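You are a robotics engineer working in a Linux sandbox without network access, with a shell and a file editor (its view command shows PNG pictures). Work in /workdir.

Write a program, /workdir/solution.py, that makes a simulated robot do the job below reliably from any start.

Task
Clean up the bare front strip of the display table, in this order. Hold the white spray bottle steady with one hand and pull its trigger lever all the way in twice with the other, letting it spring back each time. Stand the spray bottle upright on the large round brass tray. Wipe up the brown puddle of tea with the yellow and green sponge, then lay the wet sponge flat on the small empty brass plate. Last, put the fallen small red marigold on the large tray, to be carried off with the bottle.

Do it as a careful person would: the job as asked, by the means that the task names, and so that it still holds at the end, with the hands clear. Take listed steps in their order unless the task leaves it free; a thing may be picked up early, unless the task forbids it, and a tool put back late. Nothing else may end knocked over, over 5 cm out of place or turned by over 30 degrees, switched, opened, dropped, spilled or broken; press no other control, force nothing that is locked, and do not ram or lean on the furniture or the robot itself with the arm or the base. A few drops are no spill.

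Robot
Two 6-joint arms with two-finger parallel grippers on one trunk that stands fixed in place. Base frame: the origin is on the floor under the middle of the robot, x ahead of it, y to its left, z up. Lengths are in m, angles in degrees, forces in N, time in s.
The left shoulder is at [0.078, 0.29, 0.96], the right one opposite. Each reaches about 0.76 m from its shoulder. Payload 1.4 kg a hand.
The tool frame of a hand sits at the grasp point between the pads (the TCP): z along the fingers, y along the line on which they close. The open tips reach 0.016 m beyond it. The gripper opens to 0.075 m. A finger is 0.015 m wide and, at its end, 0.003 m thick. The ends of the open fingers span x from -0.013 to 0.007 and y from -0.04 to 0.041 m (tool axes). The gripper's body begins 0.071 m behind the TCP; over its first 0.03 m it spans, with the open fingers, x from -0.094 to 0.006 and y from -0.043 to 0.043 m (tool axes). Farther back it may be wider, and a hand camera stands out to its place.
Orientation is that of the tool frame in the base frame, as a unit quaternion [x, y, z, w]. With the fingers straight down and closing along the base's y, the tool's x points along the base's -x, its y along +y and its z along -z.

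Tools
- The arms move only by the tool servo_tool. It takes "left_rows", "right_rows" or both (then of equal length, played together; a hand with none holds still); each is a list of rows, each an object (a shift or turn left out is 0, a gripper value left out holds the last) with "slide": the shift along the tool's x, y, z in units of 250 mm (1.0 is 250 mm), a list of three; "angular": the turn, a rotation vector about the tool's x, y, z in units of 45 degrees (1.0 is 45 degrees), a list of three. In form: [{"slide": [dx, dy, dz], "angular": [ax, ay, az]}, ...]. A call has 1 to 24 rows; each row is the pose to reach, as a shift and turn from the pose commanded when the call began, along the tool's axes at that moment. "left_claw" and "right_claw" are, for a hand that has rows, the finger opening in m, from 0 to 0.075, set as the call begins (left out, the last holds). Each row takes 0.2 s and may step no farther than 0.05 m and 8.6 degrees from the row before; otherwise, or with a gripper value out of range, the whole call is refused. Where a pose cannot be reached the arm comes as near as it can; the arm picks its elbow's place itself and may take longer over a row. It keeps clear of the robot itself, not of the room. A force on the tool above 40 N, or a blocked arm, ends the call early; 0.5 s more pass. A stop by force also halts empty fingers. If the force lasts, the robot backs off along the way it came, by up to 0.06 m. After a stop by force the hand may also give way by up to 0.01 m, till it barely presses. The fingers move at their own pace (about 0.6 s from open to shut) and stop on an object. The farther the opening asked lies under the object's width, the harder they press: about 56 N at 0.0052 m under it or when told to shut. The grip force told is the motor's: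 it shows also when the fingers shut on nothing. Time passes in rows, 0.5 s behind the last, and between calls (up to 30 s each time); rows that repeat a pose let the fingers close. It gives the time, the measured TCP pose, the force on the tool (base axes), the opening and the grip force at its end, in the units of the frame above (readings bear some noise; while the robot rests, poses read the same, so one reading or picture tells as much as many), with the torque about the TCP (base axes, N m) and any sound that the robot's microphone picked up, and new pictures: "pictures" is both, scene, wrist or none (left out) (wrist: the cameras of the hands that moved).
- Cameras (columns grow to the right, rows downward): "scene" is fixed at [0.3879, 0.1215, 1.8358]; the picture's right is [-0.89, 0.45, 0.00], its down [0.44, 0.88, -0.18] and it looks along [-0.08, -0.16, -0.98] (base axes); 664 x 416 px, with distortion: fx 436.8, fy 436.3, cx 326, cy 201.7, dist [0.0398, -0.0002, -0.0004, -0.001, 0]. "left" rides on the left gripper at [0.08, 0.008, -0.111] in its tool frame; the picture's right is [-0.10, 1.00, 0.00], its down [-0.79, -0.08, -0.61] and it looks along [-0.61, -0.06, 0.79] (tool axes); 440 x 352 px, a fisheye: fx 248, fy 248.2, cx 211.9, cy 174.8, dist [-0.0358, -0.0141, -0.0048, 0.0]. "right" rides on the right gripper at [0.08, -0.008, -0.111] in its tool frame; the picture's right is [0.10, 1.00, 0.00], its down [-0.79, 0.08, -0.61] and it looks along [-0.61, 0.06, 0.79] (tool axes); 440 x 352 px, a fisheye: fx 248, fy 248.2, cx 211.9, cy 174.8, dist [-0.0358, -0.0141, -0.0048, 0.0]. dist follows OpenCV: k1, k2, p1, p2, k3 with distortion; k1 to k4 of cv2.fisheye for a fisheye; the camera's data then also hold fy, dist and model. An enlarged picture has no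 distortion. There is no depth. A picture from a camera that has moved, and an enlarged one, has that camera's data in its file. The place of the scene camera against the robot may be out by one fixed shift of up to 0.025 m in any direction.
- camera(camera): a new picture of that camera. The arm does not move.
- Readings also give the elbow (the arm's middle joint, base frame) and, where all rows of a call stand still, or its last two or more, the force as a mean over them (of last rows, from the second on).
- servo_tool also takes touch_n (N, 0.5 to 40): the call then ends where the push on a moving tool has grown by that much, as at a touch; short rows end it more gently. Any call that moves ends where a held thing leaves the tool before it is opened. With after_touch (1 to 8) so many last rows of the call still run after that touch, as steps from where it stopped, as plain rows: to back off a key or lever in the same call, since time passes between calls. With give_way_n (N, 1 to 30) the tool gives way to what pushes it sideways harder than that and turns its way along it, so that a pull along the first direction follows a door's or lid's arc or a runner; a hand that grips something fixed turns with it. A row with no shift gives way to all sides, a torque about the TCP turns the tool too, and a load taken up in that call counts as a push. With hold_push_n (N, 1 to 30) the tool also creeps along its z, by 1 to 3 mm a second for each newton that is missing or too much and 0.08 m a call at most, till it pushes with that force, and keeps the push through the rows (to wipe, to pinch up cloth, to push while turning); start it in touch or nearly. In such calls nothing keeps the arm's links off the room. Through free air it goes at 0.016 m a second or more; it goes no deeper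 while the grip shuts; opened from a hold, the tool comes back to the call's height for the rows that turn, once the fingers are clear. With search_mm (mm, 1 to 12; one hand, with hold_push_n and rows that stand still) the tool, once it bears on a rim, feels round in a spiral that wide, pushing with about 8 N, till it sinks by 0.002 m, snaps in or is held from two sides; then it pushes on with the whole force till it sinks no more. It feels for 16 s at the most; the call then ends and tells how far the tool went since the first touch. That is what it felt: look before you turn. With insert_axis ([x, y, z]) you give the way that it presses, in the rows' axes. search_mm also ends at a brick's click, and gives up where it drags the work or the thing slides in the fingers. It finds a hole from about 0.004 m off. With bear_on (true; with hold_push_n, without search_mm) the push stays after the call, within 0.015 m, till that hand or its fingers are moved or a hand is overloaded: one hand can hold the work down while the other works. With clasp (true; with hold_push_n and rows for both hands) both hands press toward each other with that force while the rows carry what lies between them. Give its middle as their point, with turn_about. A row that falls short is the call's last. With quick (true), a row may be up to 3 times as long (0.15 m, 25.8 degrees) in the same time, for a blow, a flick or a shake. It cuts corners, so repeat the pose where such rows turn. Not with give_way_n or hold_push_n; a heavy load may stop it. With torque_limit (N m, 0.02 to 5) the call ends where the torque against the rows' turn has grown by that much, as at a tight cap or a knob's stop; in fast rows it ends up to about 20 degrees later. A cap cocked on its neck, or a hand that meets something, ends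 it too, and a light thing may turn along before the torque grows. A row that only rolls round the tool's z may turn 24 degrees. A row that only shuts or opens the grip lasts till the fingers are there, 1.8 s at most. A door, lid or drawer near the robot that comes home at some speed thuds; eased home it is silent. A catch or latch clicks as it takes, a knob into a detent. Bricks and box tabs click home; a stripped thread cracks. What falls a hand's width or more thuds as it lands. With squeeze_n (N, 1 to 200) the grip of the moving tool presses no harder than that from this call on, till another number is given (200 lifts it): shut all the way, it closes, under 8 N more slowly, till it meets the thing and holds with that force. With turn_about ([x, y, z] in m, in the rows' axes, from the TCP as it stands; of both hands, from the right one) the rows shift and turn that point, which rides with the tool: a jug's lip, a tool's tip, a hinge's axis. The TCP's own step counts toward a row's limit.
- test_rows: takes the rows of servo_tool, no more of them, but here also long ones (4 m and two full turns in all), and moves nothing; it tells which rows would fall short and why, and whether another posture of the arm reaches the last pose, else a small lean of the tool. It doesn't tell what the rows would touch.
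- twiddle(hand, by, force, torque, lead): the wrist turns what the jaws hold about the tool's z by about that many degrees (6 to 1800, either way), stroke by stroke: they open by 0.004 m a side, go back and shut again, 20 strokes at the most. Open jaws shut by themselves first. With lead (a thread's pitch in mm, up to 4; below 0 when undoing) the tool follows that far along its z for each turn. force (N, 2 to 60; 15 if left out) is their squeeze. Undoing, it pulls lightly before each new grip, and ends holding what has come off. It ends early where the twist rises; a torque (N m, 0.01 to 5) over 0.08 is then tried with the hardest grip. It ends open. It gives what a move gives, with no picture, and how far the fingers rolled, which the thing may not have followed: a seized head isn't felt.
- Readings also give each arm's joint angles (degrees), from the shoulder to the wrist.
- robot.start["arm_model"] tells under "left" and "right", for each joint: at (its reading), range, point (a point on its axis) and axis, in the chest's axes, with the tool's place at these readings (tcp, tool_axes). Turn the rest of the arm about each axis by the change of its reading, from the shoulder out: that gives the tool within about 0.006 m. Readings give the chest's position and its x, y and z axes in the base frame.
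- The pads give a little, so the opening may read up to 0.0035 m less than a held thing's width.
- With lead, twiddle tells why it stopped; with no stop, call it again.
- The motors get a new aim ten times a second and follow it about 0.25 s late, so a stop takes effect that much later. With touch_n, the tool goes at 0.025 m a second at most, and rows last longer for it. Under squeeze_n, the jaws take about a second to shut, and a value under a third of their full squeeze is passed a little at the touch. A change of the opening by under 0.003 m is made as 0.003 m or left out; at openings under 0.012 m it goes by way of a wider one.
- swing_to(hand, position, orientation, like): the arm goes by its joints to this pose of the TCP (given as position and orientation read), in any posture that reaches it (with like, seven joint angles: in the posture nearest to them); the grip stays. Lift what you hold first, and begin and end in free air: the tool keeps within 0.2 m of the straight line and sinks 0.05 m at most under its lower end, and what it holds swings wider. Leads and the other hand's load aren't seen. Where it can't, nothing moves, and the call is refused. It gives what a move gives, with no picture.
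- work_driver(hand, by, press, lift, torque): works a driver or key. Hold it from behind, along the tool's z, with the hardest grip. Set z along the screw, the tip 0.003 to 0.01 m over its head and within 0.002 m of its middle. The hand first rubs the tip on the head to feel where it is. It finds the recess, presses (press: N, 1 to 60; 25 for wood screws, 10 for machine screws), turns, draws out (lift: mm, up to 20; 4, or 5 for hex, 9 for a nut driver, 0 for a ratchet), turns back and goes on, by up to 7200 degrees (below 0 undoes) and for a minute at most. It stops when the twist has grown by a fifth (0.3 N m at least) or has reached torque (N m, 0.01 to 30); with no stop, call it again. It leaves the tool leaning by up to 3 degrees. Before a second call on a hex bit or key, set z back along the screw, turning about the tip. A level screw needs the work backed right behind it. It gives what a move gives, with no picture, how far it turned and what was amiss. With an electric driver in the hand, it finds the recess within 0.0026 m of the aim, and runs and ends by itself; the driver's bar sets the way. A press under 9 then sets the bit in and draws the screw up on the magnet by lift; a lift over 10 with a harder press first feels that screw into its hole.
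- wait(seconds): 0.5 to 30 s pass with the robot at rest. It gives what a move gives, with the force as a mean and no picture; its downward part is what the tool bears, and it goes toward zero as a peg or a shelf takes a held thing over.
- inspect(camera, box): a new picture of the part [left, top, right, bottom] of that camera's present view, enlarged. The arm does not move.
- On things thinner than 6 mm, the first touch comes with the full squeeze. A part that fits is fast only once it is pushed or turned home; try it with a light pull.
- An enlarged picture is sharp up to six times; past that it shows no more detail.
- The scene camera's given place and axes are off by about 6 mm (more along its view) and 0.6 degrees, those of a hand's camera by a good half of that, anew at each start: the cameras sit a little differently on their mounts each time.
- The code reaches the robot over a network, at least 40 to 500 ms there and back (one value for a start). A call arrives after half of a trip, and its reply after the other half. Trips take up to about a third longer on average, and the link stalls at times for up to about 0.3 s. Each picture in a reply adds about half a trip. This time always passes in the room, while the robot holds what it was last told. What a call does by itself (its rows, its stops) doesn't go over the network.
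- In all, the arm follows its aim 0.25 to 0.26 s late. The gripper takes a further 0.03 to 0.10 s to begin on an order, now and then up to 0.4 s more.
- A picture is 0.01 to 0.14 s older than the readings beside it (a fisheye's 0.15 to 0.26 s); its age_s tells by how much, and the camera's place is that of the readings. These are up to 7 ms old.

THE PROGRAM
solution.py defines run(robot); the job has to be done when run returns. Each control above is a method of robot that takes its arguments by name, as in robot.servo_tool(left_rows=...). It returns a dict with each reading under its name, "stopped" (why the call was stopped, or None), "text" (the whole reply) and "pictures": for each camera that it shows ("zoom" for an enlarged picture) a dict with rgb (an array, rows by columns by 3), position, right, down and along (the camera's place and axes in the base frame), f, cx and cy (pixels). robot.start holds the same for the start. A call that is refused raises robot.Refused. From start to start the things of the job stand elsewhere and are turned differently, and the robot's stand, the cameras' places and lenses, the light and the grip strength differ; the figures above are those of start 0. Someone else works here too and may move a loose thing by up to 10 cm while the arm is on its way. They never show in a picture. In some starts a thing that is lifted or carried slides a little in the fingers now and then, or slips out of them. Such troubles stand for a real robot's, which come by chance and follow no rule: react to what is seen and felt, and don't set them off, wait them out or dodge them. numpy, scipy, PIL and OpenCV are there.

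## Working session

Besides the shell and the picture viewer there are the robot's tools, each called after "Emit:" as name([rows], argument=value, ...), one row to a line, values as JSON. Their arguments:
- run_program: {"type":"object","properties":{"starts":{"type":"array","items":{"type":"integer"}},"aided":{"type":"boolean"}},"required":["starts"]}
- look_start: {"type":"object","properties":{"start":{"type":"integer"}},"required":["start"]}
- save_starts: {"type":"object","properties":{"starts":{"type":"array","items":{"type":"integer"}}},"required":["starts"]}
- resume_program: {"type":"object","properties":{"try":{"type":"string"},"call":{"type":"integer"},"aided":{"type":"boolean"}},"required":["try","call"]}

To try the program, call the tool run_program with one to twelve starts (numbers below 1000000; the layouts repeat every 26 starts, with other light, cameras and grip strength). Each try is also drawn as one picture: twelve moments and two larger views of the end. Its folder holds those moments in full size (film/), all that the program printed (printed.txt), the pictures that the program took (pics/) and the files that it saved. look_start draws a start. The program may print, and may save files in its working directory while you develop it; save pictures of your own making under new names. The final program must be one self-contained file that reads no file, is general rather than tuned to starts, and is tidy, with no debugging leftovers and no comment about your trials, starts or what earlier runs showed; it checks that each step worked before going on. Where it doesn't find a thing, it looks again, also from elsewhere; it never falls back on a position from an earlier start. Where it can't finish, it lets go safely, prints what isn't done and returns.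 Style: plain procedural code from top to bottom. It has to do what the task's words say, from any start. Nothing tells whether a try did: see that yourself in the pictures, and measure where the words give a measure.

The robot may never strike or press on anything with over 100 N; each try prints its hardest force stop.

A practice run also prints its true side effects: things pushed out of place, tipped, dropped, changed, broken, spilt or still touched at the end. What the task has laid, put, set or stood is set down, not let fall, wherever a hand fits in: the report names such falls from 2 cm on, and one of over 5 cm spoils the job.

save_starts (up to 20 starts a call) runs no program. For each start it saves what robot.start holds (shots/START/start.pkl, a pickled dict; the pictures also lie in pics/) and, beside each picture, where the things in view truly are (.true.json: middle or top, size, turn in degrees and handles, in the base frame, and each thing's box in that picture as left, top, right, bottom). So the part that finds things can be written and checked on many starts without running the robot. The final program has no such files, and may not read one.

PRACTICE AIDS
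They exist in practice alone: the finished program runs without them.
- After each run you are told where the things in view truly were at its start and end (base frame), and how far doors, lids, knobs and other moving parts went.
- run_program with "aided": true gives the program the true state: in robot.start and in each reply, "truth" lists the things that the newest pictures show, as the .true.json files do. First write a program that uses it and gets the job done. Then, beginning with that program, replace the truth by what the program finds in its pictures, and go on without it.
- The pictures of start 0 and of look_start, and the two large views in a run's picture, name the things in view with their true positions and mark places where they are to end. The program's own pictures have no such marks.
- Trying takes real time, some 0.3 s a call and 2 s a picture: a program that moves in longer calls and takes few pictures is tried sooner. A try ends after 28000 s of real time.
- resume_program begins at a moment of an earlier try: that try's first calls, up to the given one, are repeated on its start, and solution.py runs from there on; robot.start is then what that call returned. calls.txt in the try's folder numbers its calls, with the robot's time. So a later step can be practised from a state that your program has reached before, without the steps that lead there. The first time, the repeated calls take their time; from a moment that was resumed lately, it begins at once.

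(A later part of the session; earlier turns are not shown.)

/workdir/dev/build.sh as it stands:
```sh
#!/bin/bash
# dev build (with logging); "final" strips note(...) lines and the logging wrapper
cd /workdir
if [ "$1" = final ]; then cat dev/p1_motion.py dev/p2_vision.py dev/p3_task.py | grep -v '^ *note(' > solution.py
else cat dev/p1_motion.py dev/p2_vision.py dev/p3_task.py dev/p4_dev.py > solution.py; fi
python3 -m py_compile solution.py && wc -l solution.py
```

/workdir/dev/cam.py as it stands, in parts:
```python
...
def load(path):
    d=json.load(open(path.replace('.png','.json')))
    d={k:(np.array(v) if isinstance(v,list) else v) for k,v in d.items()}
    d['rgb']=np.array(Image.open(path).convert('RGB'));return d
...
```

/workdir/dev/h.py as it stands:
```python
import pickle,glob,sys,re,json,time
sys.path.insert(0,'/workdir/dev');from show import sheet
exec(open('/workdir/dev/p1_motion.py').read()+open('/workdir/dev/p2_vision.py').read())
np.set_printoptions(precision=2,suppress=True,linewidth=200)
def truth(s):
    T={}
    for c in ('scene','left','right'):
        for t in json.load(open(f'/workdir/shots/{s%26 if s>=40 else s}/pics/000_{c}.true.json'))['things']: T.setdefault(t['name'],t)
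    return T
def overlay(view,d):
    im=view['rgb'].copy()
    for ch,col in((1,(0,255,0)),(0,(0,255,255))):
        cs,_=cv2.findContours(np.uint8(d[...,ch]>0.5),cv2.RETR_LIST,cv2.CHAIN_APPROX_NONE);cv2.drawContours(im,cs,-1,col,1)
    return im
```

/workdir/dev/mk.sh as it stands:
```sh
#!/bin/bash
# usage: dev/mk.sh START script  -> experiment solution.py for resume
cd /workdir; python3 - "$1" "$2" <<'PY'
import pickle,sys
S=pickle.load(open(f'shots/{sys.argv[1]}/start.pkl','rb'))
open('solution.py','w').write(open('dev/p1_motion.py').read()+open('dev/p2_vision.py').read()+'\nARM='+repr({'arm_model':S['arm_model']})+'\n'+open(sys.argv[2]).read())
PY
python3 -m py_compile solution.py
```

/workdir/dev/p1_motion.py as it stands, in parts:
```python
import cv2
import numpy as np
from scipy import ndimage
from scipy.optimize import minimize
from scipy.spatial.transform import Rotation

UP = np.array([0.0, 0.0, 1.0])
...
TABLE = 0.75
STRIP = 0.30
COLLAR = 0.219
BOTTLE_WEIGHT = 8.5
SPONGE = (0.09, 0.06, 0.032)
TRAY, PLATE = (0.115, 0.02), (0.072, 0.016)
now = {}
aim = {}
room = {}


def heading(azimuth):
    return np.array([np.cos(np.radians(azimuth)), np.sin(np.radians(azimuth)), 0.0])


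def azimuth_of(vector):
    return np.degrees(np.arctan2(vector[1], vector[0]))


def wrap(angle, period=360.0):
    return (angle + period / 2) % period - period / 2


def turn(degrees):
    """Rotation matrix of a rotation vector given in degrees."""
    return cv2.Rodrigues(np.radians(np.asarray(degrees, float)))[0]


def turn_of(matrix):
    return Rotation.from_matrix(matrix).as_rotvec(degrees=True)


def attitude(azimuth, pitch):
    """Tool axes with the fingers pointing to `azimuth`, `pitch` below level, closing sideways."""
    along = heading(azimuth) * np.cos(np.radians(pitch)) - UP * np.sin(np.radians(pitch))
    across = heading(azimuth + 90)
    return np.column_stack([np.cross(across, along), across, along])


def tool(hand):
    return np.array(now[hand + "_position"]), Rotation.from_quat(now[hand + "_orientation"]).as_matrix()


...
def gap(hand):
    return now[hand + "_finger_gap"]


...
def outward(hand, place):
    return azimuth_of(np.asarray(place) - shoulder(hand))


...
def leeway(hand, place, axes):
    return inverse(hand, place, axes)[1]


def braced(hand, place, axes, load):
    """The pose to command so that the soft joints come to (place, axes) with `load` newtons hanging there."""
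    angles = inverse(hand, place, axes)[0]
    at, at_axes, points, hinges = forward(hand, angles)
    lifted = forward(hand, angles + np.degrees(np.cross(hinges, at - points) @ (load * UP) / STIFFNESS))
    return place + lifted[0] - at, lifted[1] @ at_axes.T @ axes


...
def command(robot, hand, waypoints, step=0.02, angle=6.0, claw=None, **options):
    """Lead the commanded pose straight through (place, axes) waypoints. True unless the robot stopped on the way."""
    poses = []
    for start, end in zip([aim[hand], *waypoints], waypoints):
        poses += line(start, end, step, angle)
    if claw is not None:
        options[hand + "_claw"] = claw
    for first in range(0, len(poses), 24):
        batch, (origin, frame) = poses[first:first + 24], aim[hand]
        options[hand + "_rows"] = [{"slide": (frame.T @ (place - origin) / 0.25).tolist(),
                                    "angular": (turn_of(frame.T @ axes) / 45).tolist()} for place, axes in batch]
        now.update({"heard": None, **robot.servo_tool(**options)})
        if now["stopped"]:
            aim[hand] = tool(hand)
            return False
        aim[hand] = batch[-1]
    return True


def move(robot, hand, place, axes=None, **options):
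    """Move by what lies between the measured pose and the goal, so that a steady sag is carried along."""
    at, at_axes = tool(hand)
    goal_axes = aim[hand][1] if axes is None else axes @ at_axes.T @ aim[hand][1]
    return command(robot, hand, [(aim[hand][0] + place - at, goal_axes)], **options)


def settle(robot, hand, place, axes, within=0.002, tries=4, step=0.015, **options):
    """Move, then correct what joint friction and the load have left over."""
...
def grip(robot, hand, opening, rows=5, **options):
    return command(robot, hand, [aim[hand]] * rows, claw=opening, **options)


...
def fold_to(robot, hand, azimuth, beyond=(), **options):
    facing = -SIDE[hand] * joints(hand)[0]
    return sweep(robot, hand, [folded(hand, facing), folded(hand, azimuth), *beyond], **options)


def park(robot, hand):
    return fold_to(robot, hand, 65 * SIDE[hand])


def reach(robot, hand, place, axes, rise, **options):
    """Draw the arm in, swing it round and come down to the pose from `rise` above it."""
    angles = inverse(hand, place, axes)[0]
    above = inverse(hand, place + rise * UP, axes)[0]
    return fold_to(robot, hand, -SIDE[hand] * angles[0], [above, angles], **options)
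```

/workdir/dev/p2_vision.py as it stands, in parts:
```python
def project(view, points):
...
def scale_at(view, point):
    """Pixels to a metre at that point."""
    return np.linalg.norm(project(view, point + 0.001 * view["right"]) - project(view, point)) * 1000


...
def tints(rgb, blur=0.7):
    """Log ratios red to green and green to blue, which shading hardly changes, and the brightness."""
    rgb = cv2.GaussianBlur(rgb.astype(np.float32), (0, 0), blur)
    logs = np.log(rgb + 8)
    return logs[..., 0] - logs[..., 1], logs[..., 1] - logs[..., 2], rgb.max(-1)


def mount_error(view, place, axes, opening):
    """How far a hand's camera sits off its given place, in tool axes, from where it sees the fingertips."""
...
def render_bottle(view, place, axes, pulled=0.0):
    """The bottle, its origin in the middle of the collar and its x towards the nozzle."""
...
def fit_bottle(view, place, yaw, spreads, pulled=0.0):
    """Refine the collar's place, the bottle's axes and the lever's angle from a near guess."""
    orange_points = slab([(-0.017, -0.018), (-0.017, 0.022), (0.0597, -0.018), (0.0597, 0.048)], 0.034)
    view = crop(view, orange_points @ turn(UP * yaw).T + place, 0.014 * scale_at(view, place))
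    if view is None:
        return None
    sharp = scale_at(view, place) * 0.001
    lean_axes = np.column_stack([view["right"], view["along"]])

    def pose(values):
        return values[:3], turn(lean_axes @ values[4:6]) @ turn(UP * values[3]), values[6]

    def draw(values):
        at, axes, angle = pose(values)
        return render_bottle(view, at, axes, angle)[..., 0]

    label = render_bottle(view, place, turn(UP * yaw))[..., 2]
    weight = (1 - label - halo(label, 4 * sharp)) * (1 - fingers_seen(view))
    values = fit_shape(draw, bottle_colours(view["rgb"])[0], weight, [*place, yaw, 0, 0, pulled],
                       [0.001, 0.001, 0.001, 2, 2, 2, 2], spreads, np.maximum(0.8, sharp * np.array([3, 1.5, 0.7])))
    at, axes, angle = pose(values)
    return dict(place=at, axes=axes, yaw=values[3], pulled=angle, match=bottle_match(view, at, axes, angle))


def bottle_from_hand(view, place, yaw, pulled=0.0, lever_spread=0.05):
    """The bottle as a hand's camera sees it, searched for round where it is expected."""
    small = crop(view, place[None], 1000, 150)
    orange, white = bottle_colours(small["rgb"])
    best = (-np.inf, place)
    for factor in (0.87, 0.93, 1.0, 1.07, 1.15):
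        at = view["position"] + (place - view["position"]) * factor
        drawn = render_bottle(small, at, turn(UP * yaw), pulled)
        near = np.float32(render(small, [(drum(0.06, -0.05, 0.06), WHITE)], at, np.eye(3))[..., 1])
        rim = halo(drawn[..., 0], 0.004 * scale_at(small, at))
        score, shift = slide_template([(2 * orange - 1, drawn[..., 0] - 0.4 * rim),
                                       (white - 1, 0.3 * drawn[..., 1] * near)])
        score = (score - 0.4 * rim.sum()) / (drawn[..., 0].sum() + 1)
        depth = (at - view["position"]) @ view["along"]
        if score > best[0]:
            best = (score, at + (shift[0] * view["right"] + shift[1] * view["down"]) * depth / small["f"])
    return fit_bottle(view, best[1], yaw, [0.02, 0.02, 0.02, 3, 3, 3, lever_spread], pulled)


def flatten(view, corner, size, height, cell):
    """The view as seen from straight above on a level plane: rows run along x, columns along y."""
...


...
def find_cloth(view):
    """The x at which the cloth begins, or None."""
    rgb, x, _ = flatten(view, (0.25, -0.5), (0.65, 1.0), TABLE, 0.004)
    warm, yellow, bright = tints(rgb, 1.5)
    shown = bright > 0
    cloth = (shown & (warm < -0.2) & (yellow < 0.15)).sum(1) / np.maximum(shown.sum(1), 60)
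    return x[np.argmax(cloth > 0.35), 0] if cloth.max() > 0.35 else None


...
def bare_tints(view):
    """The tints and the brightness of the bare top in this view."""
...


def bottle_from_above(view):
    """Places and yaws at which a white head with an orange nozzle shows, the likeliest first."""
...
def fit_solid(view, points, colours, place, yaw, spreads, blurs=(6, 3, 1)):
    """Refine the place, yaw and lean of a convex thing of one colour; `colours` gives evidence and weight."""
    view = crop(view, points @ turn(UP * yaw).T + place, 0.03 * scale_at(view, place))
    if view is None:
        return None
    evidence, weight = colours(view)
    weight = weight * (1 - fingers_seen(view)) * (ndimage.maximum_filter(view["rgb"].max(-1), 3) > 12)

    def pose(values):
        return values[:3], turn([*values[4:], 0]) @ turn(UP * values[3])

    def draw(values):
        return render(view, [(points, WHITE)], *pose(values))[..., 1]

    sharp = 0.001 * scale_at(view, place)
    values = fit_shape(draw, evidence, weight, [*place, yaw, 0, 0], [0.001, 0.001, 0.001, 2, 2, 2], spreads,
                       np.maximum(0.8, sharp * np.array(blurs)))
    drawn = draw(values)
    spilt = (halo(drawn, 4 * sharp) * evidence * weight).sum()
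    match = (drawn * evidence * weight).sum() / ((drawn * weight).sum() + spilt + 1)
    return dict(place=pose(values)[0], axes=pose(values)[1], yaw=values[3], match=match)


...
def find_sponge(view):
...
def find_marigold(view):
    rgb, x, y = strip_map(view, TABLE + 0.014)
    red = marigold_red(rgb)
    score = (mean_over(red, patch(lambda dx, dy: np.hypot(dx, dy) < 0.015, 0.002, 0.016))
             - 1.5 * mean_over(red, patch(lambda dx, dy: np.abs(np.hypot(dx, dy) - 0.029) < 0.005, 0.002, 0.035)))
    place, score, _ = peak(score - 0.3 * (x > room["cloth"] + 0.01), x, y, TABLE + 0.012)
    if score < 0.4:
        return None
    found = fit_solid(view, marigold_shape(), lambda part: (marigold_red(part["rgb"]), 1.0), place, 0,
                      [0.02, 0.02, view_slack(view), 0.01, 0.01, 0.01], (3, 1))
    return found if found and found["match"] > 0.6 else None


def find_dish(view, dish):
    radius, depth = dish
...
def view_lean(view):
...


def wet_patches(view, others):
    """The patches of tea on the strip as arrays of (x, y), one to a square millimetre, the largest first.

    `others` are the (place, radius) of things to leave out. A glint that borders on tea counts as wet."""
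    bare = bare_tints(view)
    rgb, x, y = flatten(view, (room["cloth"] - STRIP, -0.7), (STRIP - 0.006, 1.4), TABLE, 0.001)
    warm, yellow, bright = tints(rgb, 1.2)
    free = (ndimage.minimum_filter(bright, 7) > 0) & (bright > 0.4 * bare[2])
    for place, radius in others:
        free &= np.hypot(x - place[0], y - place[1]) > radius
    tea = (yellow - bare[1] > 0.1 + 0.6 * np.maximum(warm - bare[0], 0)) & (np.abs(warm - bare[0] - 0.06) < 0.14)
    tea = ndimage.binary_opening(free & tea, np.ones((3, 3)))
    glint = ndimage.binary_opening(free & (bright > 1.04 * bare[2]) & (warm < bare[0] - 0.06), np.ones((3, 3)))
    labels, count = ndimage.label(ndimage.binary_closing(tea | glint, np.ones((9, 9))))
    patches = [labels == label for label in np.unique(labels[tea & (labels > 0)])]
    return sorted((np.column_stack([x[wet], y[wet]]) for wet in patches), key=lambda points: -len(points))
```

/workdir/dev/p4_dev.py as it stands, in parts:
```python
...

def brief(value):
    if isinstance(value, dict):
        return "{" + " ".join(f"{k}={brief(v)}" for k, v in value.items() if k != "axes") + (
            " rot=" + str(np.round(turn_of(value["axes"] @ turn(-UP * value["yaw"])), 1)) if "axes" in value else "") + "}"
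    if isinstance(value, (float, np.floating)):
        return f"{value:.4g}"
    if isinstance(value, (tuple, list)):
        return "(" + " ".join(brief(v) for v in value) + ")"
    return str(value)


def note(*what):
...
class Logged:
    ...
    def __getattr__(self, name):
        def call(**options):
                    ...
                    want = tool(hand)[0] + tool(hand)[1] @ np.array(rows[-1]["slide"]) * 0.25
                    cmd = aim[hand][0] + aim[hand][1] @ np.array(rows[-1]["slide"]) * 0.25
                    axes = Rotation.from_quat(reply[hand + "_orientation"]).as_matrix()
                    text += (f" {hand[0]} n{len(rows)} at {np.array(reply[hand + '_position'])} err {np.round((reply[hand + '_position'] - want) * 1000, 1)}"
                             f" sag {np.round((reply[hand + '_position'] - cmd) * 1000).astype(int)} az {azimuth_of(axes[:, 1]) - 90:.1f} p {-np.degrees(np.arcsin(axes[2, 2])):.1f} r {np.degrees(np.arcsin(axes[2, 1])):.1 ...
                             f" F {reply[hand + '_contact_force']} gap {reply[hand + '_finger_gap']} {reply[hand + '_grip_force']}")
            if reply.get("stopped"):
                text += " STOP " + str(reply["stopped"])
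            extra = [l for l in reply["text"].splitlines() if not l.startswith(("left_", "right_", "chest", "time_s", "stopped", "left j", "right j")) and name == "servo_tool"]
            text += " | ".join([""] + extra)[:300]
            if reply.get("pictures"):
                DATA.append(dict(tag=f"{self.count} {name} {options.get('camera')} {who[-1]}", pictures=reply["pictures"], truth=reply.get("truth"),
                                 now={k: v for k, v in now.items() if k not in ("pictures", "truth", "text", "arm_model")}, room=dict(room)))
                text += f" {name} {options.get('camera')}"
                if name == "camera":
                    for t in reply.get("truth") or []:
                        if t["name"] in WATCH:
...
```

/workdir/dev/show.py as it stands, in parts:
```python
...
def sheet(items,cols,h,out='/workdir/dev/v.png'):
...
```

View /workdir/dev/v.png

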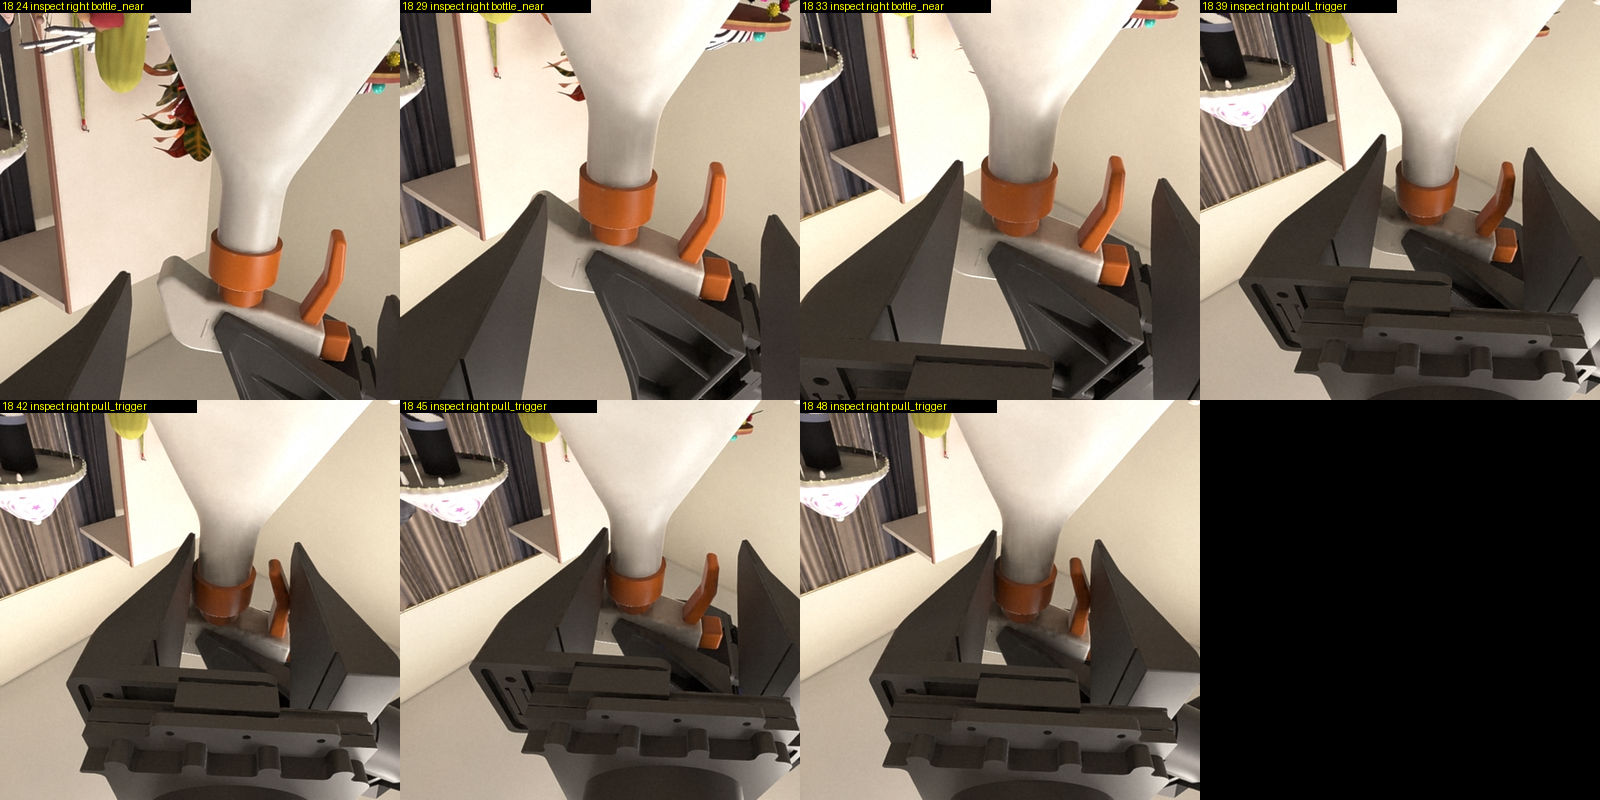

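```bash
cd /workdir
cat > dev/t8.py <<'EOF'
exec(open('dev/h.py').read())
it=[]
for s in (9,28,29,35,39,2,14,5,7,20,24,33):
    v=pickle.load(open(f'shots/{s}/start.pkl','rb'))['pictures']['scene'];room['cloth']=find_cloth(v)
    im=flatten(v,(room['cloth']-STRIP,-.17),(0.24,.36),TABLE,0.001)[0]
    it.append((str(s),im))
for d in pickle.load(open('runs/009_start1/data.pkl','rb')):
    if re.match(r'(72|102|117|103|122) ',d['tag']):
        it+=[(d['tag'],p['rgb']) for p in d['pictures'].values()]
sheet(it,5,240)
EOF
python3 dev/t8.py
```

```text
(no output)
```

View /workdir/dev/v.png

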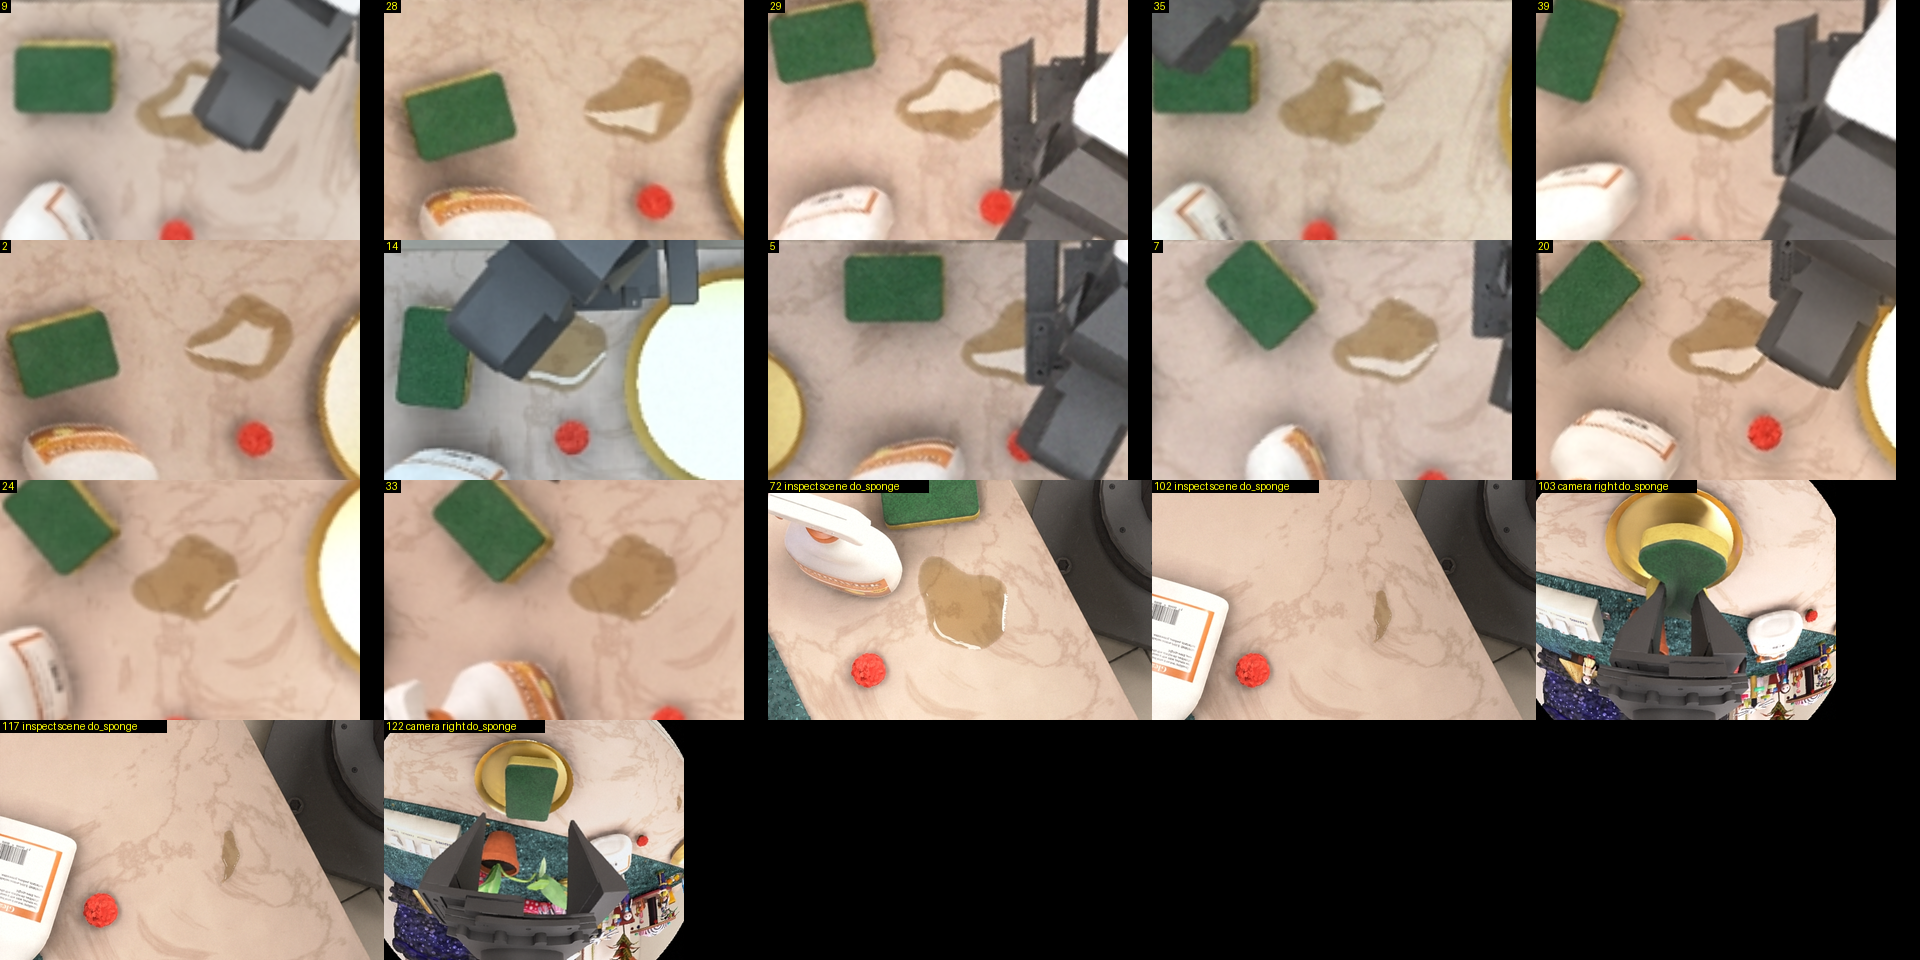

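```bash
cd /workdir; python3 - <<'EOF'
p='/workdir/dev/p1_motion.py';s=open(p).read()
s=s.replace('import cv2\n','import re\n\nimport cv2\n').replace('from scipy.optimize import minimize\n','')
s=s.replace('BOTTLE_WEIGHT = 8.5','BOTTLE_WEIGHT = 8.0\nDISH_FLOOR = 0.0045')
s=s.replace('room = {}\n','room = {}\nshift = {}\n')
a=s.index('    for first in range(0, len(poses), 24):');b=s.index('def move(')
s=s[:a]+'''    while poses:
        origin, frame = aim[hand]
        options[hand + "_rows"] = [{"slide": (frame.T @ (place - origin) / 0.25).tolist(),
                                    "angular": (turn_of(frame.T @ axes) / 45).tolist()} for place, axes in poses[:24]]
        now.update({"heard": None, **robot.servo_tool(**options)})
        if now["stopped"]:
            aim[hand] = tool(hand)
            return False
        short = re.search(r"out of reach.*?row (\\d+)", now["text"])
        played = int(short[1]) if short else len(poses[:24])
        aim[hand], poses = poses[played - 1], poses[played:]
    return True


'''+s[b:]
open(p,'w').write(s)

p='/workdir/dev/p2_vision.py';s=open(p).read()
s=s.replace('''    lean_axes = np.column_stack([view["right"], view["along"]])
''','').replace('turn(lean_axes @ values[4:6])','turn([*values[4:6], 0])')
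s=s.replace('''    return dict(place=at, axes=axes, yaw=values[3], pulled=angle, match''','''    return dict(place=at, yaw=values[3], lean=np.r_[values[4:6], 0], pulled=angle, match''')
s=s.replace('''    return dict(place=pose(values)[0], axes=pose(values)[1], yaw=values[3], match=match)''','''    return dict(place=values[:3], yaw=values[3], lean=np.r_[values[4:], 0], match=match)''')
s=s.replace('''def bottle_from_hand(view, place, yaw, pulled=0.0, lever_spread=0.05):''','''def bottle_from_hand(view, place, yaw):''')
s=s.replace('render_bottle(small, at, turn(UP * yaw), pulled)','render_bottle(small, at, turn(UP * yaw))')
s=s.replace('[0.02, 0.02, 0.02, 3, 3, 3, lever_spread], pulled)','[0.02, 0.02, 0.02, 3, 3, 3, 0.05])')
s=s.replace('''    """The x at which the cloth begins, or None."""''','''    """A place on the edge at which the cloth begins."""''')
s=s.replace('''    return x[np.argmax(cloth > 0.35), 0] if cloth.max() > 0.35 else None''','''    return dict(place=np.array([x[np.argmax(cloth > 0.35), 0], 0, TABLE])) if cloth.max() > 0.35 else None''')
s=s.replace('''    return found if found and found["match"] > 0.6 else None


def view_slack''','''    return found if found and found["match"] > 0.55 else None


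def find_tray(view):
    return find_dish(view, TRAY)


def find_plate(view):
    return find_dish(view, PLATE)


def view_slack''')
a=s.index('def wet_patches')
s=s[:a]+'''def tea_spots(view, others):
    """Points of the strip that are brown with tea, one to a square millimetre, leaving out (place, radius) `others`."""
    bare = bare_tints(view)
    rgb, x, y = flatten(view, (room["cloth"] - STRIP, -0.7), (STRIP - 0.006, 1.4), TABLE, 0.001)
    warm, yellow, bright = tints(rgb, 1.2)
    free = (ndimage.minimum_filter(bright, 7) > 0) & (bright > 0.4 * bare[2])
    for place, radius in others:
        free &= np.hypot(x - place[0], y - place[1]) > radius
    tea = (yellow - bare[1] > 0.1 + 0.6 * np.maximum(warm - bare[0], 0)) & (np.abs(warm - bare[0] - 0.06) < 0.14)
    tea = ndimage.binary_opening(free & tea, np.ones((3, 3)))
    labels = ndimage.label(ndimage.maximum_filter(tea, 15))[0][tea]
    return np.column_stack([x[tea], y[tea], np.full(len(labels), TABLE)]), labels


def find_puddle(view, others):
    points, labels = tea_spots(view, others)
    if len(points) == 0 or np.bincount(labels).max() < 500:
        return None
    points = points[labels == np.bincount(labels).argmax()]
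    return dict(place=(points.min(0) + points.max(0)) / 2, points=points)
'''
open(p,'w').write(s)

p='/workdir/dev/p4_dev.py';s=open(p).read()
a=s.index('def brief');b=s.index('    if isinstance(value, (float')
s=s[:a]+'''def brief(value):
    if isinstance(value, dict):
        return "{" + " ".join(f"{k}={len(v) if k == 'points' else brief(np.round(v[:2], 1) if k == 'lean' else v)}" for k, v in value.items() if k not in ("hold", "pulled", "axes")) + "}"
'''+s[b:]
s=s.replace('not l.startswith(("left_",','not l.startswith(("stops so", "left_",')
open(p,'w').write(s)
EOF
cat > dev/p3_task.py <<'EOF'


def look(robot, camera, around=None, half=0.08):
    """A new picture; with `around`, enlarged to `half` metres on each side of that point."""
    view = robot.camera(camera=camera)["pictures"][camera]
    if camera in SIDE and room[camera] is None and gap(camera) > 0.07:
        room[camera] = mount_error(view, *tool(camera), gap(camera))
    if around is not None:
        middle, size = project(view, around), half * scale_at(view, around)
        limit = np.array(view["rgb"].shape[1::-1])
        box = np.r_[np.clip(middle - size, 0, limit - 40), np.clip(middle + size, 40, limit)]
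        view = robot.inspect(camera=camera, box=[int(edge) for edge in box])["pictures"]["zoom"]
    if camera in SIDE:
        error = np.zeros(3) if room[camera] is None else room[camera]
        view = dict(view, position=view["position"] + tool(camera)[1] @ error, hand=(*tool(camera), gap(camera)))
    return dict(view, camera=camera)


def search(robot, find, near=None):
    """What `find` makes of the first view in which it succeeds: from above, from above again, then from each hand."""
    for camera, around in (("scene", None), ("scene", near), ("left", None), ("right", None)):
        if camera in SIDE:
            fold_to(robot, camera, -25 * SIDE[camera])
        found = find(look(robot, camera, around, 0.2))
        note("search", find.__name__, camera, found)
        if camera in SIDE:
            park(robot, camera)
        if found:
            return dict(found, camera=camera)
    return None


def find_bottle(robot, view):
    """The standing bottle, confirmed in an enlarged picture."""
    tried = []
    for guess, _ in bottle_from_above(view):
        if len(tried) < 3 and all(apart(guess, other) > 0.08 for other in tried):
            tried.append(guess)
            close = look(robot, view["camera"], guess - 0.03 * UP, 0.16)
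            for place, yaw in bottle_from_above(close)[:3]:
                found = fit_bottle(close, place, yaw, [0.01, 0.01, view_slack(close), 15, *[view_lean(close)] * 2, 0.01])
                note("candidate", found)
                if found and found["match"][0] > 0.58 and found["match"][1] > 0.7:
                    return found
    return None


def search_bottle(robot):
    return search(robot, lambda view: find_bottle(robot, view))


def apart(first, second):
    return np.linalg.norm((first - second)[:2])


def for_hand(hand, thing):
    """Where this hand's readings put a thing: the fixed camera and each arm are a little off."""
    return thing["place"] + shift[hand] * (thing["camera"] == "scene")


def learn_shift(hand, seen, place, within):
    """Take the hand's offset from a thing seen both ways, unless that thing seems to have been moved in between."""
    if seen["camera"] == "scene" and apart(place, for_hand(hand, seen)) < within:
        shift[hand] = (place - seen["place"]) * [1, 1, 0]
    note("shift", hand, shift[hand])


def let_go(robot, hand, away, opening=0.075):
    """Open the fingers and draw the hand back."""
    grip(robot, hand, opening)
    move(robot, hand, tool(hand)[0] + away)


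def bottle_near(robot, hand, place, yaw):
    found = bottle_from_hand(look(robot, hand, place + 0.012 * UP), place, yaw)
    note("bottle_near", hand, found)
    return found if found and found["match"][0] > 0.5 and found["match"][1] > 0.2 else None


def squared_to(bottle, azimuth, pitch):
    """An attitude rolled to stand square to the bottle as the hand's own camera sees it."""
    return turn(heading(azimuth) * np.clip(bottle["lean"] @ heading(azimuth), -6, 6)) @ attitude(azimuth, pitch)


def head_point(place, yaw):
    return place + 0.008 * heading(yaw) + 0.039 * UP


def head_leeway(hand, place, azimuth, pitch):
    if abs(wrap(azimuth - outward(hand, place))) > 85:
        return -90
    return min(leeway(hand, head_point(place, azimuth) - back * heading(azimuth), attitude(azimuth, pitch))
               for back in (0.0, 0.11))


def liftable(place, pitch):
    return head_leeway("left", place + 0.04 * UP, outward("left", place), pitch) > 7


def plan_head_grip(bottle):
    """The hand, azimuth and pitch for taking the bottle by its head: the left hand if it can."""
    pitches = {"left": [pitch for pitch in (25, 15) if liftable(bottle["place"], pitch)], "right": (25, 15)}
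    options = [(abs(skew) + 15 * (hand == "right") + 0.8 * (25 - pitch), hand, wrap(bottle["yaw"] + facing + skew), pitch)
               for hand in SIDE for facing in (0, 180) for skew in range(-24, 25, 6) for pitch in pitches[hand]]
    return next((option[1:] for option in sorted(options)
                 if head_leeway(option[1], bottle["place"], *option[2:]) > 6), None)


def take_bottle(robot, hand, seen, azimuth, pitch):
    """Home in on the bottle's head and grip it by its flat sides."""
    place, yaw = for_hand(hand, seen), seen["yaw"]
    reach(robot, hand, head_point(place, yaw) - 0.13 * heading(azimuth), attitude(azimuth, pitch), 0.0, claw=0.075)
    if seen["camera"] == "scene":
        again = find_bottle(robot, look(robot, "scene"))
        if again and (apart(again["place"], seen["place"]) > 0.012 or abs(wrap(again["yaw"] - yaw)) > 12):
            return None
    for back, slack in ((0.085, 0.08), (0.0, 0.02)):
        near = bottle_near(robot, hand, place, yaw)
        if near is None or apart(near["place"], place) > slack:
            return None
        place, axes = near["place"], squared_to(near, azimuth, pitch)
        if not settle(robot, hand, head_point(place, near["yaw"]) - back * heading(azimuth), axes):
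            let_go(robot, hand, -0.06 * heading(azimuth))
            return None
    grip(robot, hand, 0.0, 6, squeeze_n=200)
    if not 0.017 < gap(hand) < 0.03:
        let_go(robot, hand, -0.1 * heading(azimuth))
        return None
    facing = 180 * (abs(wrap(yaw - azimuth)) > 90)
    hold = (head_point(0, facing), turn(-UP * azimuth) @ axes)
    place = tool(hand)[0] - turn(UP * azimuth) @ hold[0]
    learn_shift(hand, seen, place, 0.06)
    note("peek")
    return dict(place=place, azimuth=azimuth, facing=facing, pitch=pitch, hold=hold)


def hold_pose(bottle, place, azimuth):
    """The pose of the hand on the held bottle with its collar at `place` and the fingers pointing to `azimuth`."""
    return place + turn(UP * azimuth) @ bottle["hold"][0], turn(UP * azimuth) @ bottle["hold"][1]


def lead_bottle(robot, hand, bottle, *legs):
    """Lead the held bottle along legs of (collar place, azimuth, share of its weight borne, rows), easing each one.

    True if it got there and is still held."""
    state, waypoints = np.r_[bottle["place"], bottle["azimuth"], bottle.get("share", 0)], []
    for place, azimuth, share, rows in legs:
        start, end = state, np.r_[place, azimuth, share]
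        for part in np.arange(1, rows + 1) / rows:
            state = start + (end - start) * (part - np.sin(2 * np.pi * part) / 12)
            waypoints.append(braced(hand, *hold_pose(bottle, state[:3], state[3]), state[4] * BOTTLE_WEIGHT))
    bottle.update(place=state[:3], azimuth=state[3], share=state[4])
    arrived = command(robot, hand, waypoints, 0.049, 8.4)
    note("peek")
    return arrived and gap(hand) > 0.015


def spin_bottle(robot, hand, bottle, place, azimuth):
    """Turn the held bottle where it stands, or slide it to a place nearby, with part of its weight taken off."""
    rows = 2 + int(abs(azimuth - bottle["azimuth"]) / 5 + apart(place, bottle["place"]) / 0.008)
    return lead_bottle(robot, hand, bottle, (bottle["place"], bottle["azimuth"], 0.4, 3), (place, azimuth, 0.4, rows),
                       (place, azimuth, 0, 3))


def release_bottle(robot, hand, bottle, height):
    """Bring the hand square over the bottle's foot, the collar at `height`, and only then let go."""
    for _ in range(3):
        place, axes = tool(hand)
        bottle["azimuth"] = azimuth_of(axes[:, 1]) - 90
        lean = axes @ hold_pose(bottle, 0, bottle["azimuth"])[1].T
        foot = place - lean @ (hold_pose(bottle, 0, bottle["azimuth"])[0] + COLLAR * UP)
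        note("release", turn_of(lean), foot)
        if gap(hand) < 0.015 or (np.linalg.norm(turn_of(lean)) < 2 and abs(foot[2] + COLLAR - height) < 0.012):
            break
        command(robot, hand, [hold_pose(bottle, np.r_[foot[:2], height - 0.003], bottle["azimuth"])], 0.01, 2)
        note("peek")
    let_go(robot, hand, -0.11 * heading(bottle["azimuth"]))


def turn_for_left(robot, bottle):
    """With the right hand, turn the bottle, and draw it nearer if need be, so that the left hand can take it."""
    toward = -heading(outward("left", bottle["place"]))
    place = next(bottle["place"] + way * toward for way in np.arange(0, 0.3, 0.02)
                 if liftable(bottle["place"] + (way - 0.01) * toward, 15) or way > 0.15)
    azimuth = max(range(-60, 11, 5), key=lambda option: min(head_leeway("left", place, option, 15),
                                                            head_leeway("right", place, option, bottle["pitch"])))
    spin_bottle(robot, "right", bottle, place, azimuth)
    release_bottle(robot, "right", bottle, place[2])


def lever_point(place, yaw, azimuth):
    """Between the neck and the lever, low enough for the fingers to pass under the head."""
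    return place + 0.016 * heading(yaw) - 0.024 * UP - 0.007 * heading(azimuth)


def lever_angle(robot, near):
    found = fit_bottle(look(robot, "right", near["place"] + 0.012 * UP), near["place"], near["yaw"],
                       [0.008, 0.008, 0.008, 3, 3, 3, 20], 10.0)
    note("lever", found and found["pulled"], found)
    return found["pulled"] if found else 10.0


def pull_trigger(robot, bottle):
    """With the right hand, pinch the lever against the neck of the held bottle and let it spring back, till twice done."""
    place = bottle["place"] - shift["left"] + shift["right"]
    yaw, azimuth = bottle["azimuth"] + bottle["facing"], bottle["azimuth"] + 90
    start = lever_point(place, yaw, azimuth) - 0.11 * heading(azimuth)
    pitch = next((pitch for pitch in (0, 5, 10, 15) if leeway("right", start, attitude(azimuth, pitch)) > 3), 20)
    reach(robot, "right", start, attitude(azimuth, pitch), 0.0, claw=0.075)
    for back in (0.06, 0.035, 0.0):
        near = bottle_near(robot, "right", place, yaw)
        if near is None:
            break
        place, square = near["place"], azimuth + np.clip(wrap(near["yaw"] - yaw), -6, 6)
        axes = turn(5 * np.cross(heading(yaw), UP)) @ squared_to(near, square, pitch)
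        if not settle(robot, "right", lever_point(place, near["yaw"], square) - back * heading(square), axes, 0.0015):
            break
    else:
        shift["right"] = (place - bottle["place"] + shift["left"]) * [1, 1, 0]
        lever_angle(robot, near)
        while room["pulls"] < 2 and gap("left") > 0.015:
            grip(robot, "right", 0.0, 8, squeeze_n=200)
            pulled = now["heard"] == "click" or 0.04 < gap("right") < 0.055
            lever_angle(robot, near)
            grip(robot, "right", 0.075, 6)
            room["pulls"] += pulled
            if not pulled or lever_angle(robot, near) > 70:
                break
    let_go(robot, "right", -0.1 * heading(azimuth))
    park(robot, "right")


def carry_to_tray(robot, bottle):
    """Lift the held bottle over the tray, see that the tray is still there, and stand the bottle off its middle."""
    height, place = bottle["place"][2], bottle["place"]
    tray = find_tray(look(robot, "scene"))
    tray = dict(tray, camera="scene") if tray else room["tray"]
    legs = [(place + 0.04 * UP, bottle["azimuth"], 1.05, 7)]
    for _ in range(3):
        azimuth = outward("left", tray["place"]) - 30
        goal = np.r_[for_hand("left", tray)[:2], height + DISH_FLOOR] + 0.03 * heading(azimuth + 90)
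        rows = min(17, 5 + int(apart(goal, bottle["place"]) / 0.02))
        note("goal", goal, azimuth)
        if not lead_bottle(robot, "left", bottle, *legs, (goal + 0.035 * UP, azimuth, 1, rows)):
            return height
        legs, again = [], find_tray(look(robot, "scene"))
        note("tray again", again)
        if again is None or apart(again["place"], tray["place"]) < 0.015:
            break
        tray = dict(again, camera="scene")
    lead_bottle(robot, "left", bottle, (goal - 0.01 * UP, azimuth, 1, 12), (goal - 0.003 * UP, azimuth, 0, 8))
    return goal[2]


def do_bottle(robot):
    """Pull the trigger twice and stand the bottle on the tray."""
    note("watch", "spray bottle")
    for attempts_left in range(7, -1, -1):
        seen, room["tray"] = search_bottle(robot), search(robot, find_tray)
        if seen is None or room["tray"] is None:
            return False
        if room["pulls"] >= 2 and apart(seen["place"], room["tray"]["place"]) < 0.05:
            return True
        plan = plan_head_grip(seen)
        note("plan", plan)
        if plan is None or not attempts_left:
            return False
        hand = plan[0]
        bottle = take_bottle(robot, hand, seen, *plan[1:])
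        if bottle and hand == "right":
            turn_for_left(robot, bottle)
        elif bottle:
            height = bottle["place"][2]
            if spin_bottle(robot, hand, bottle, bottle["place"], outward(hand, bottle["place"])):
                for _ in range(2):
                    if room["pulls"] < 2:
                        pull_trigger(robot, bottle)
                if room["pulls"] >= 2:
                    height = carry_to_tray(robot, bottle)
            release_bottle(robot, hand, bottle, height)
        park(robot, hand)


def take_from_table(robot, hand, seen, find, plan, above, squeeze):
    """Home in on a thing with the hand's camera, close on it with the TCP `above` its origin, and lift it a little.

    `plan` gives the azimuth and pitch for a thing, or None. Gives the TCP's height at the grip and the pitch."""
    thing, grasp = dict(seen, place=for_hand(hand, seen)), None
    for clearance in (0.07, 0.035, 0.0):
        moved = thing["place"]
        thing = find(look(robot, hand)) if grasp else thing
        note("near", thing)
        if thing is None or (clearance == 0 and apart(thing["place"], moved) > 0.02) or plan(thing) is None:
            return None
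        first, grasp = grasp is None, plan(thing)
        place, axes = thing["place"] + (above + clearance) * UP, attitude(*grasp)
        if first:
            reach(robot, hand, place, axes, 0.08, claw=0.075)
        elif not settle(robot, hand, place, axes, step=0.01):
            let_go(robot, hand, 0.08 * UP)
            return None
    grip(robot, hand, 0.0, 10, squeeze_n=squeeze)
    height = tool(hand)[0][2]
    settle(robot, hand, np.r_[place[:2], height + 0.03], axes, 0.006)
    if not holding(hand):
        let_go(robot, hand, 0.05 * UP)
        return None
    learn_shift(hand, seen, thing["place"], 0.03)
    note("peek")
    return height, grasp[1]


def holding(hand):
    return 0.008 < gap(hand) < 0.068


def carry(robot, hand, place, axes, within=0.004):
    return settle(robot, hand, place, axes, within, step=0.02) and holding(hand)


def set_down(robot, hand, height, opening=0.075):
    """Lower what the hand holds till it rests, let go and draw back."""
    place, axes = tool(hand)
    settle(robot, hand, np.r_[place[:2], height + 0.006], axes, 0.003, 2, 0.008)
    move(robot, hand, np.r_[place[:2], height - 0.008], step=0.005)
    note("peek")
    let_go(robot, hand, 0.06 * UP - 0.03 * axes[:, 2], opening)


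def plan_sponge_grip(sponge, places):
    """Across the sponge, as steeply as lets the right hand reach all the places."""
    facing = outward("right", sponge["place"])
    azimuth = facing + wrap(sponge["yaw"] - facing, 180)
    for pitch in (70, 60, 50):
        poses = [(sponge["place"], azimuth)] + [(place + 0.04 * heading(outward("right", place)), outward("right", place))
                                                for place in places]
        if all(leeway("right", np.r_[place[:2], TABLE + 0.07], attitude(way, pitch)) > 6 for place, way in poses):
            return azimuth, pitch
    return None


def plan_wipe(tea, others, pitch):
    """The middle, radius and hand azimuth of a circling wipe that covers the tea and spares the (place, radius) `others`."""
    middle, tea = (tea.min(0) + tea.max(0)) / 2, tea[::1 + len(tea) // 600]
    points = np.vstack([tea] + [place for place, _ in others])[:, :2]
    offsets = np.stack(np.meshgrid(*[np.arange(-0.04, 0.041, 0.005)] * 2), -1).reshape(-1, 2)
    options = []
    for swerve in range(-45, 61, 15):
        azimuth = outward("right", middle) + swerve
        room_left = leeway("right", middle + 0.04 * heading(azimuth - swerve) + 0.06 * UP, attitude(azimuth, pitch))
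        local = (points - (middle[:2] + offsets)[:, None]) @ turn(UP * azimuth)[:2, :2]
        outside = np.linalg.norm(np.maximum(np.abs(local) - np.array(SPONGE[:2]) / 2 + 0.007, 0), axis=-1) - 0.007
        for radius in (0.02, 0.025, 0.03):
            cover = radius - outside[:, :len(tea)].max(1)
            clear = (outside[:, len(tea):] - [size for _, size in others]).min(1, initial=1) - radius
            score = (2 * np.minimum(cover, 0.015) + np.minimum(clear, 0.012) - 0.03 * np.linalg.norm(offsets, axis=1)
                     - 0.1 * radius - 1e-5 * abs(swerve) + 0.002 * min(room_left - 6, 0))
            options.append((score.max(), *(middle[:2] + offsets[score.argmax()]), radius, azimuth))
    _, x, y, radius, azimuth = max(options)
    return np.array([x, y, TABLE]), radius, azimuth


def wipe(robot, middle, radius, axes, height):
    """Press the sponge down lightly and circle it twice, the command led out by as much as the sponge trails it."""
    start = np.r_[middle[:2], height]
    if not carry(robot, "right", start + 0.025 * UP, axes):
        return False
    centre, commanded = aim["right"][0] + start - tool("right")[0], aim["right"][1]
    command(robot, "right", [(centre - 0.012 * UP, commanded)], 0.008)
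    centre[2], trail = min(centre[2], aim["right"][0][2] + tool("right")[0][2] - height + 0.012) - 0.012, 0.015
    for _ in range(2):
        lap = [(centre + np.hypot(radius, trail) * heading(angle), commanded) for angle in range(0, 451, 20)]
        if not command(robot, "right", lap, 0.015):
            return False
        trail = np.clip(apart(tool("right")[0] - start, aim["right"][0] - centre), 0.005, 0.03)
        note("trail", trail, apart(tool("right")[0], start))
        note("peek")
    command(robot, "right", [(centre, commanded), (centre + 0.04 * UP, commanded)], 0.012)
    return holding("right")


def tea_left(robot, others):
    """What is still wet where the puddle was."""
    puddle = room["puddle"]
    points = tea_spots(look(robot, "scene", puddle["place"], 0.13), others)[0]
    reach_of_puddle = np.linalg.norm(puddle["points"] - puddle["place"], axis=1).max() + 0.025
    points = points[np.linalg.norm(points - puddle["place"], axis=1) < reach_of_puddle]
    note("tea left", len(points))
    return points if len(points) > 25 else points[:0]


def do_sponge(robot):
    """Wipe up the tea and lay the sponge on the plate."""
    note("watch", "sponge")
    for attempts_left in range(6, -1, -1):
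        sponge, plate = search(robot, find_sponge), search(robot, find_plate)
        if sponge is None or plate is None:
            return False
        if room["dry"] and apart(sponge["place"], plate["place"]) < 0.013 + 0.002 * (5 - attempts_left):
            return True
        marigold = search(robot, find_marigold)
        others = [(room["tray"]["place"], TRAY[0]), (plate["place"], PLATE[0])]
        others += [(marigold["place"], 0.016)] if marigold else []
        hidden = [(place, radius + 0.011) for place, radius in others]
        room["puddle"] = room["puddle"] or search(robot, lambda view: find_puddle(view, hidden + [(sponge["place"], 0.06)]))
        if room["puddle"] is None or not attempts_left:
            return False
        places = [for_hand("right", thing) for thing in (room["puddle"], plate)]
        taken = take_from_table(robot, "right", sponge, find_sponge, lambda found: plan_sponge_grip(found, places),
                                -0.004, 12)
        if taken:
            height, pitch = taken
            axes = attitude(outward("right", plate["place"]), pitch)
            over_plate = np.r_[for_hand("right", plate)[:2], height + 0.035]
            tea = room["puddle"]["points"]
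            for _ in range(6):
                if room["dry"]:
                    break
                middle, radius, azimuth = plan_wipe(tea, others, pitch)
                note("wipe", middle, radius, azimuth)
                middle = for_hand("right", dict(room["puddle"], place=middle))
                if not (wipe(robot, middle, radius, attitude(azimuth, pitch), height)
                        and carry(robot, "right", over_plate, axes, 0.008)):
                    break
                tea = tea_left(robot, hidden)
                room["dry"] = len(tea) == 0
            if holding("right") and carry(robot, "right", over_plate, axes, 0.008):
                for _ in range(2):
                    near = find_plate(look(robot, "right"))
                    note("plate near", near)
                    if near is None or not carry(robot, "right", np.r_[near["place"][:2], height + 0.028], axes, 0.003):
                        break
            set_down(robot, "right", height + DISH_FLOOR)
            note("after", find_plate(look(robot, "right")), find_sponge(look(robot, "right")))
        park(robot, "right")


def clear_of(bottle, place, azimuth):
    """The room between the standing bottle and a slanted hand with its TCP at `place`."""
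    spine = [bottle["place"] + side * 0.024 * heading(bottle["yaw"]) for side in (-1, 0, 1)]
    return min(apart(place - back * heading(azimuth), point) - width - 0.03
               for back, width in ((0.0, 0.03), (0.04, 0.06), (0.1, 0.05), (0.2, 0.04)) for point in spine)


def plan_marigold_grip(place, bottle):
    options = [(min(clear_of(bottle, place, azimuth), 0.04) - 0.0002 * abs(swerve) + 0.001 * pitch, azimuth, pitch)
               for swerve in range(-60, 91, 15) for azimuth in [outward("left", place) + swerve] for pitch in (50, 45, 40)]
    return next((option[1:] for option in sorted(options, reverse=True)
                 if leeway("left", place + 0.05 * UP, attitude(*option[1:])) > 4), None)


def plan_marigold_spot(tray, bottle, pitch):
    """A spot on the tray and the hand's azimuth there, as clear of the bottle as can be."""
    options = [(clear_of(bottle, tray + 0.058 * heading(side), azimuth) - 0.0001 * abs(wrap(side + 90)), side, azimuth)
               for side in range(-180, 180, 10) for azimuth in range(-60, 81, 10)]
    for _, side, azimuth in sorted(options, reverse=True):
        spot = np.r_[tray[:2], TABLE + 0.05] + 0.058 * heading(side)
        if all(leeway("left", spot - back * heading(azimuth), attitude(azimuth, pitch)) > 4 for back in (0, 0.06)):
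            return 0.058 * heading(side), azimuth
    return None


def do_marigold(robot):
    """Put the marigold on the tray, beside the bottle."""
    note("watch", "red marigold")
    for attempts_left in range(5, -1, -1):
        tray, bottle = search(robot, find_tray), search_bottle(robot)
        marigold = search(robot, find_marigold, tray and tray["place"])
        if marigold is None or tray is None or bottle is None:
            return False
        if apart(marigold["place"], tray["place"]) < 0.09:
            return True
        if not attempts_left:
            return False
        bottle = dict(bottle, place=for_hand("left", bottle))
        taken = take_from_table(robot, "left", marigold, find_marigold,
                                lambda found: plan_marigold_grip(found["place"], bottle), 0.008, 6)
        if taken:
            height, pitch = taken
            offset, azimuth = plan_marigold_spot(for_hand("left", tray), bottle, pitch) or (None, None)
            note("spot", offset, azimuth)
            if offset is not None:
                axes, spot = attitude(azimuth, pitch), np.r_[for_hand("left", tray)[:2], height + 0.033] + offset
                if carry(robot, "left", spot - 0.06 * heading(azimuth), axes, 0.008):
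                    near = find_tray(look(robot, "left"))
                    note("tray near", near, spot - offset)
                    carry(robot, "left", spot, axes)
            set_down(robot, "left", height + DISH_FLOOR, 0.055)
        park(robot, "left")


def run(robot):
    now.update(robot.start)
    room.update(pulls=0, puddle=None, dry=False)
    for hand in SIDE:
        aim[hand], shift[hand] = tool(hand), np.zeros(3)
        room[hand] = mount_error(robot.start["pictures"][hand], *tool(hand), gap(hand))
    for hand in SIDE:
        park(robot, hand)
    room["cloth"] = search(robot, find_cloth)["place"][0]
    print(do_bottle(robot) and do_sponge(robot) and do_marigold(robot))
EOF
dev/build.sh
```

```text
1211 solution.py
```

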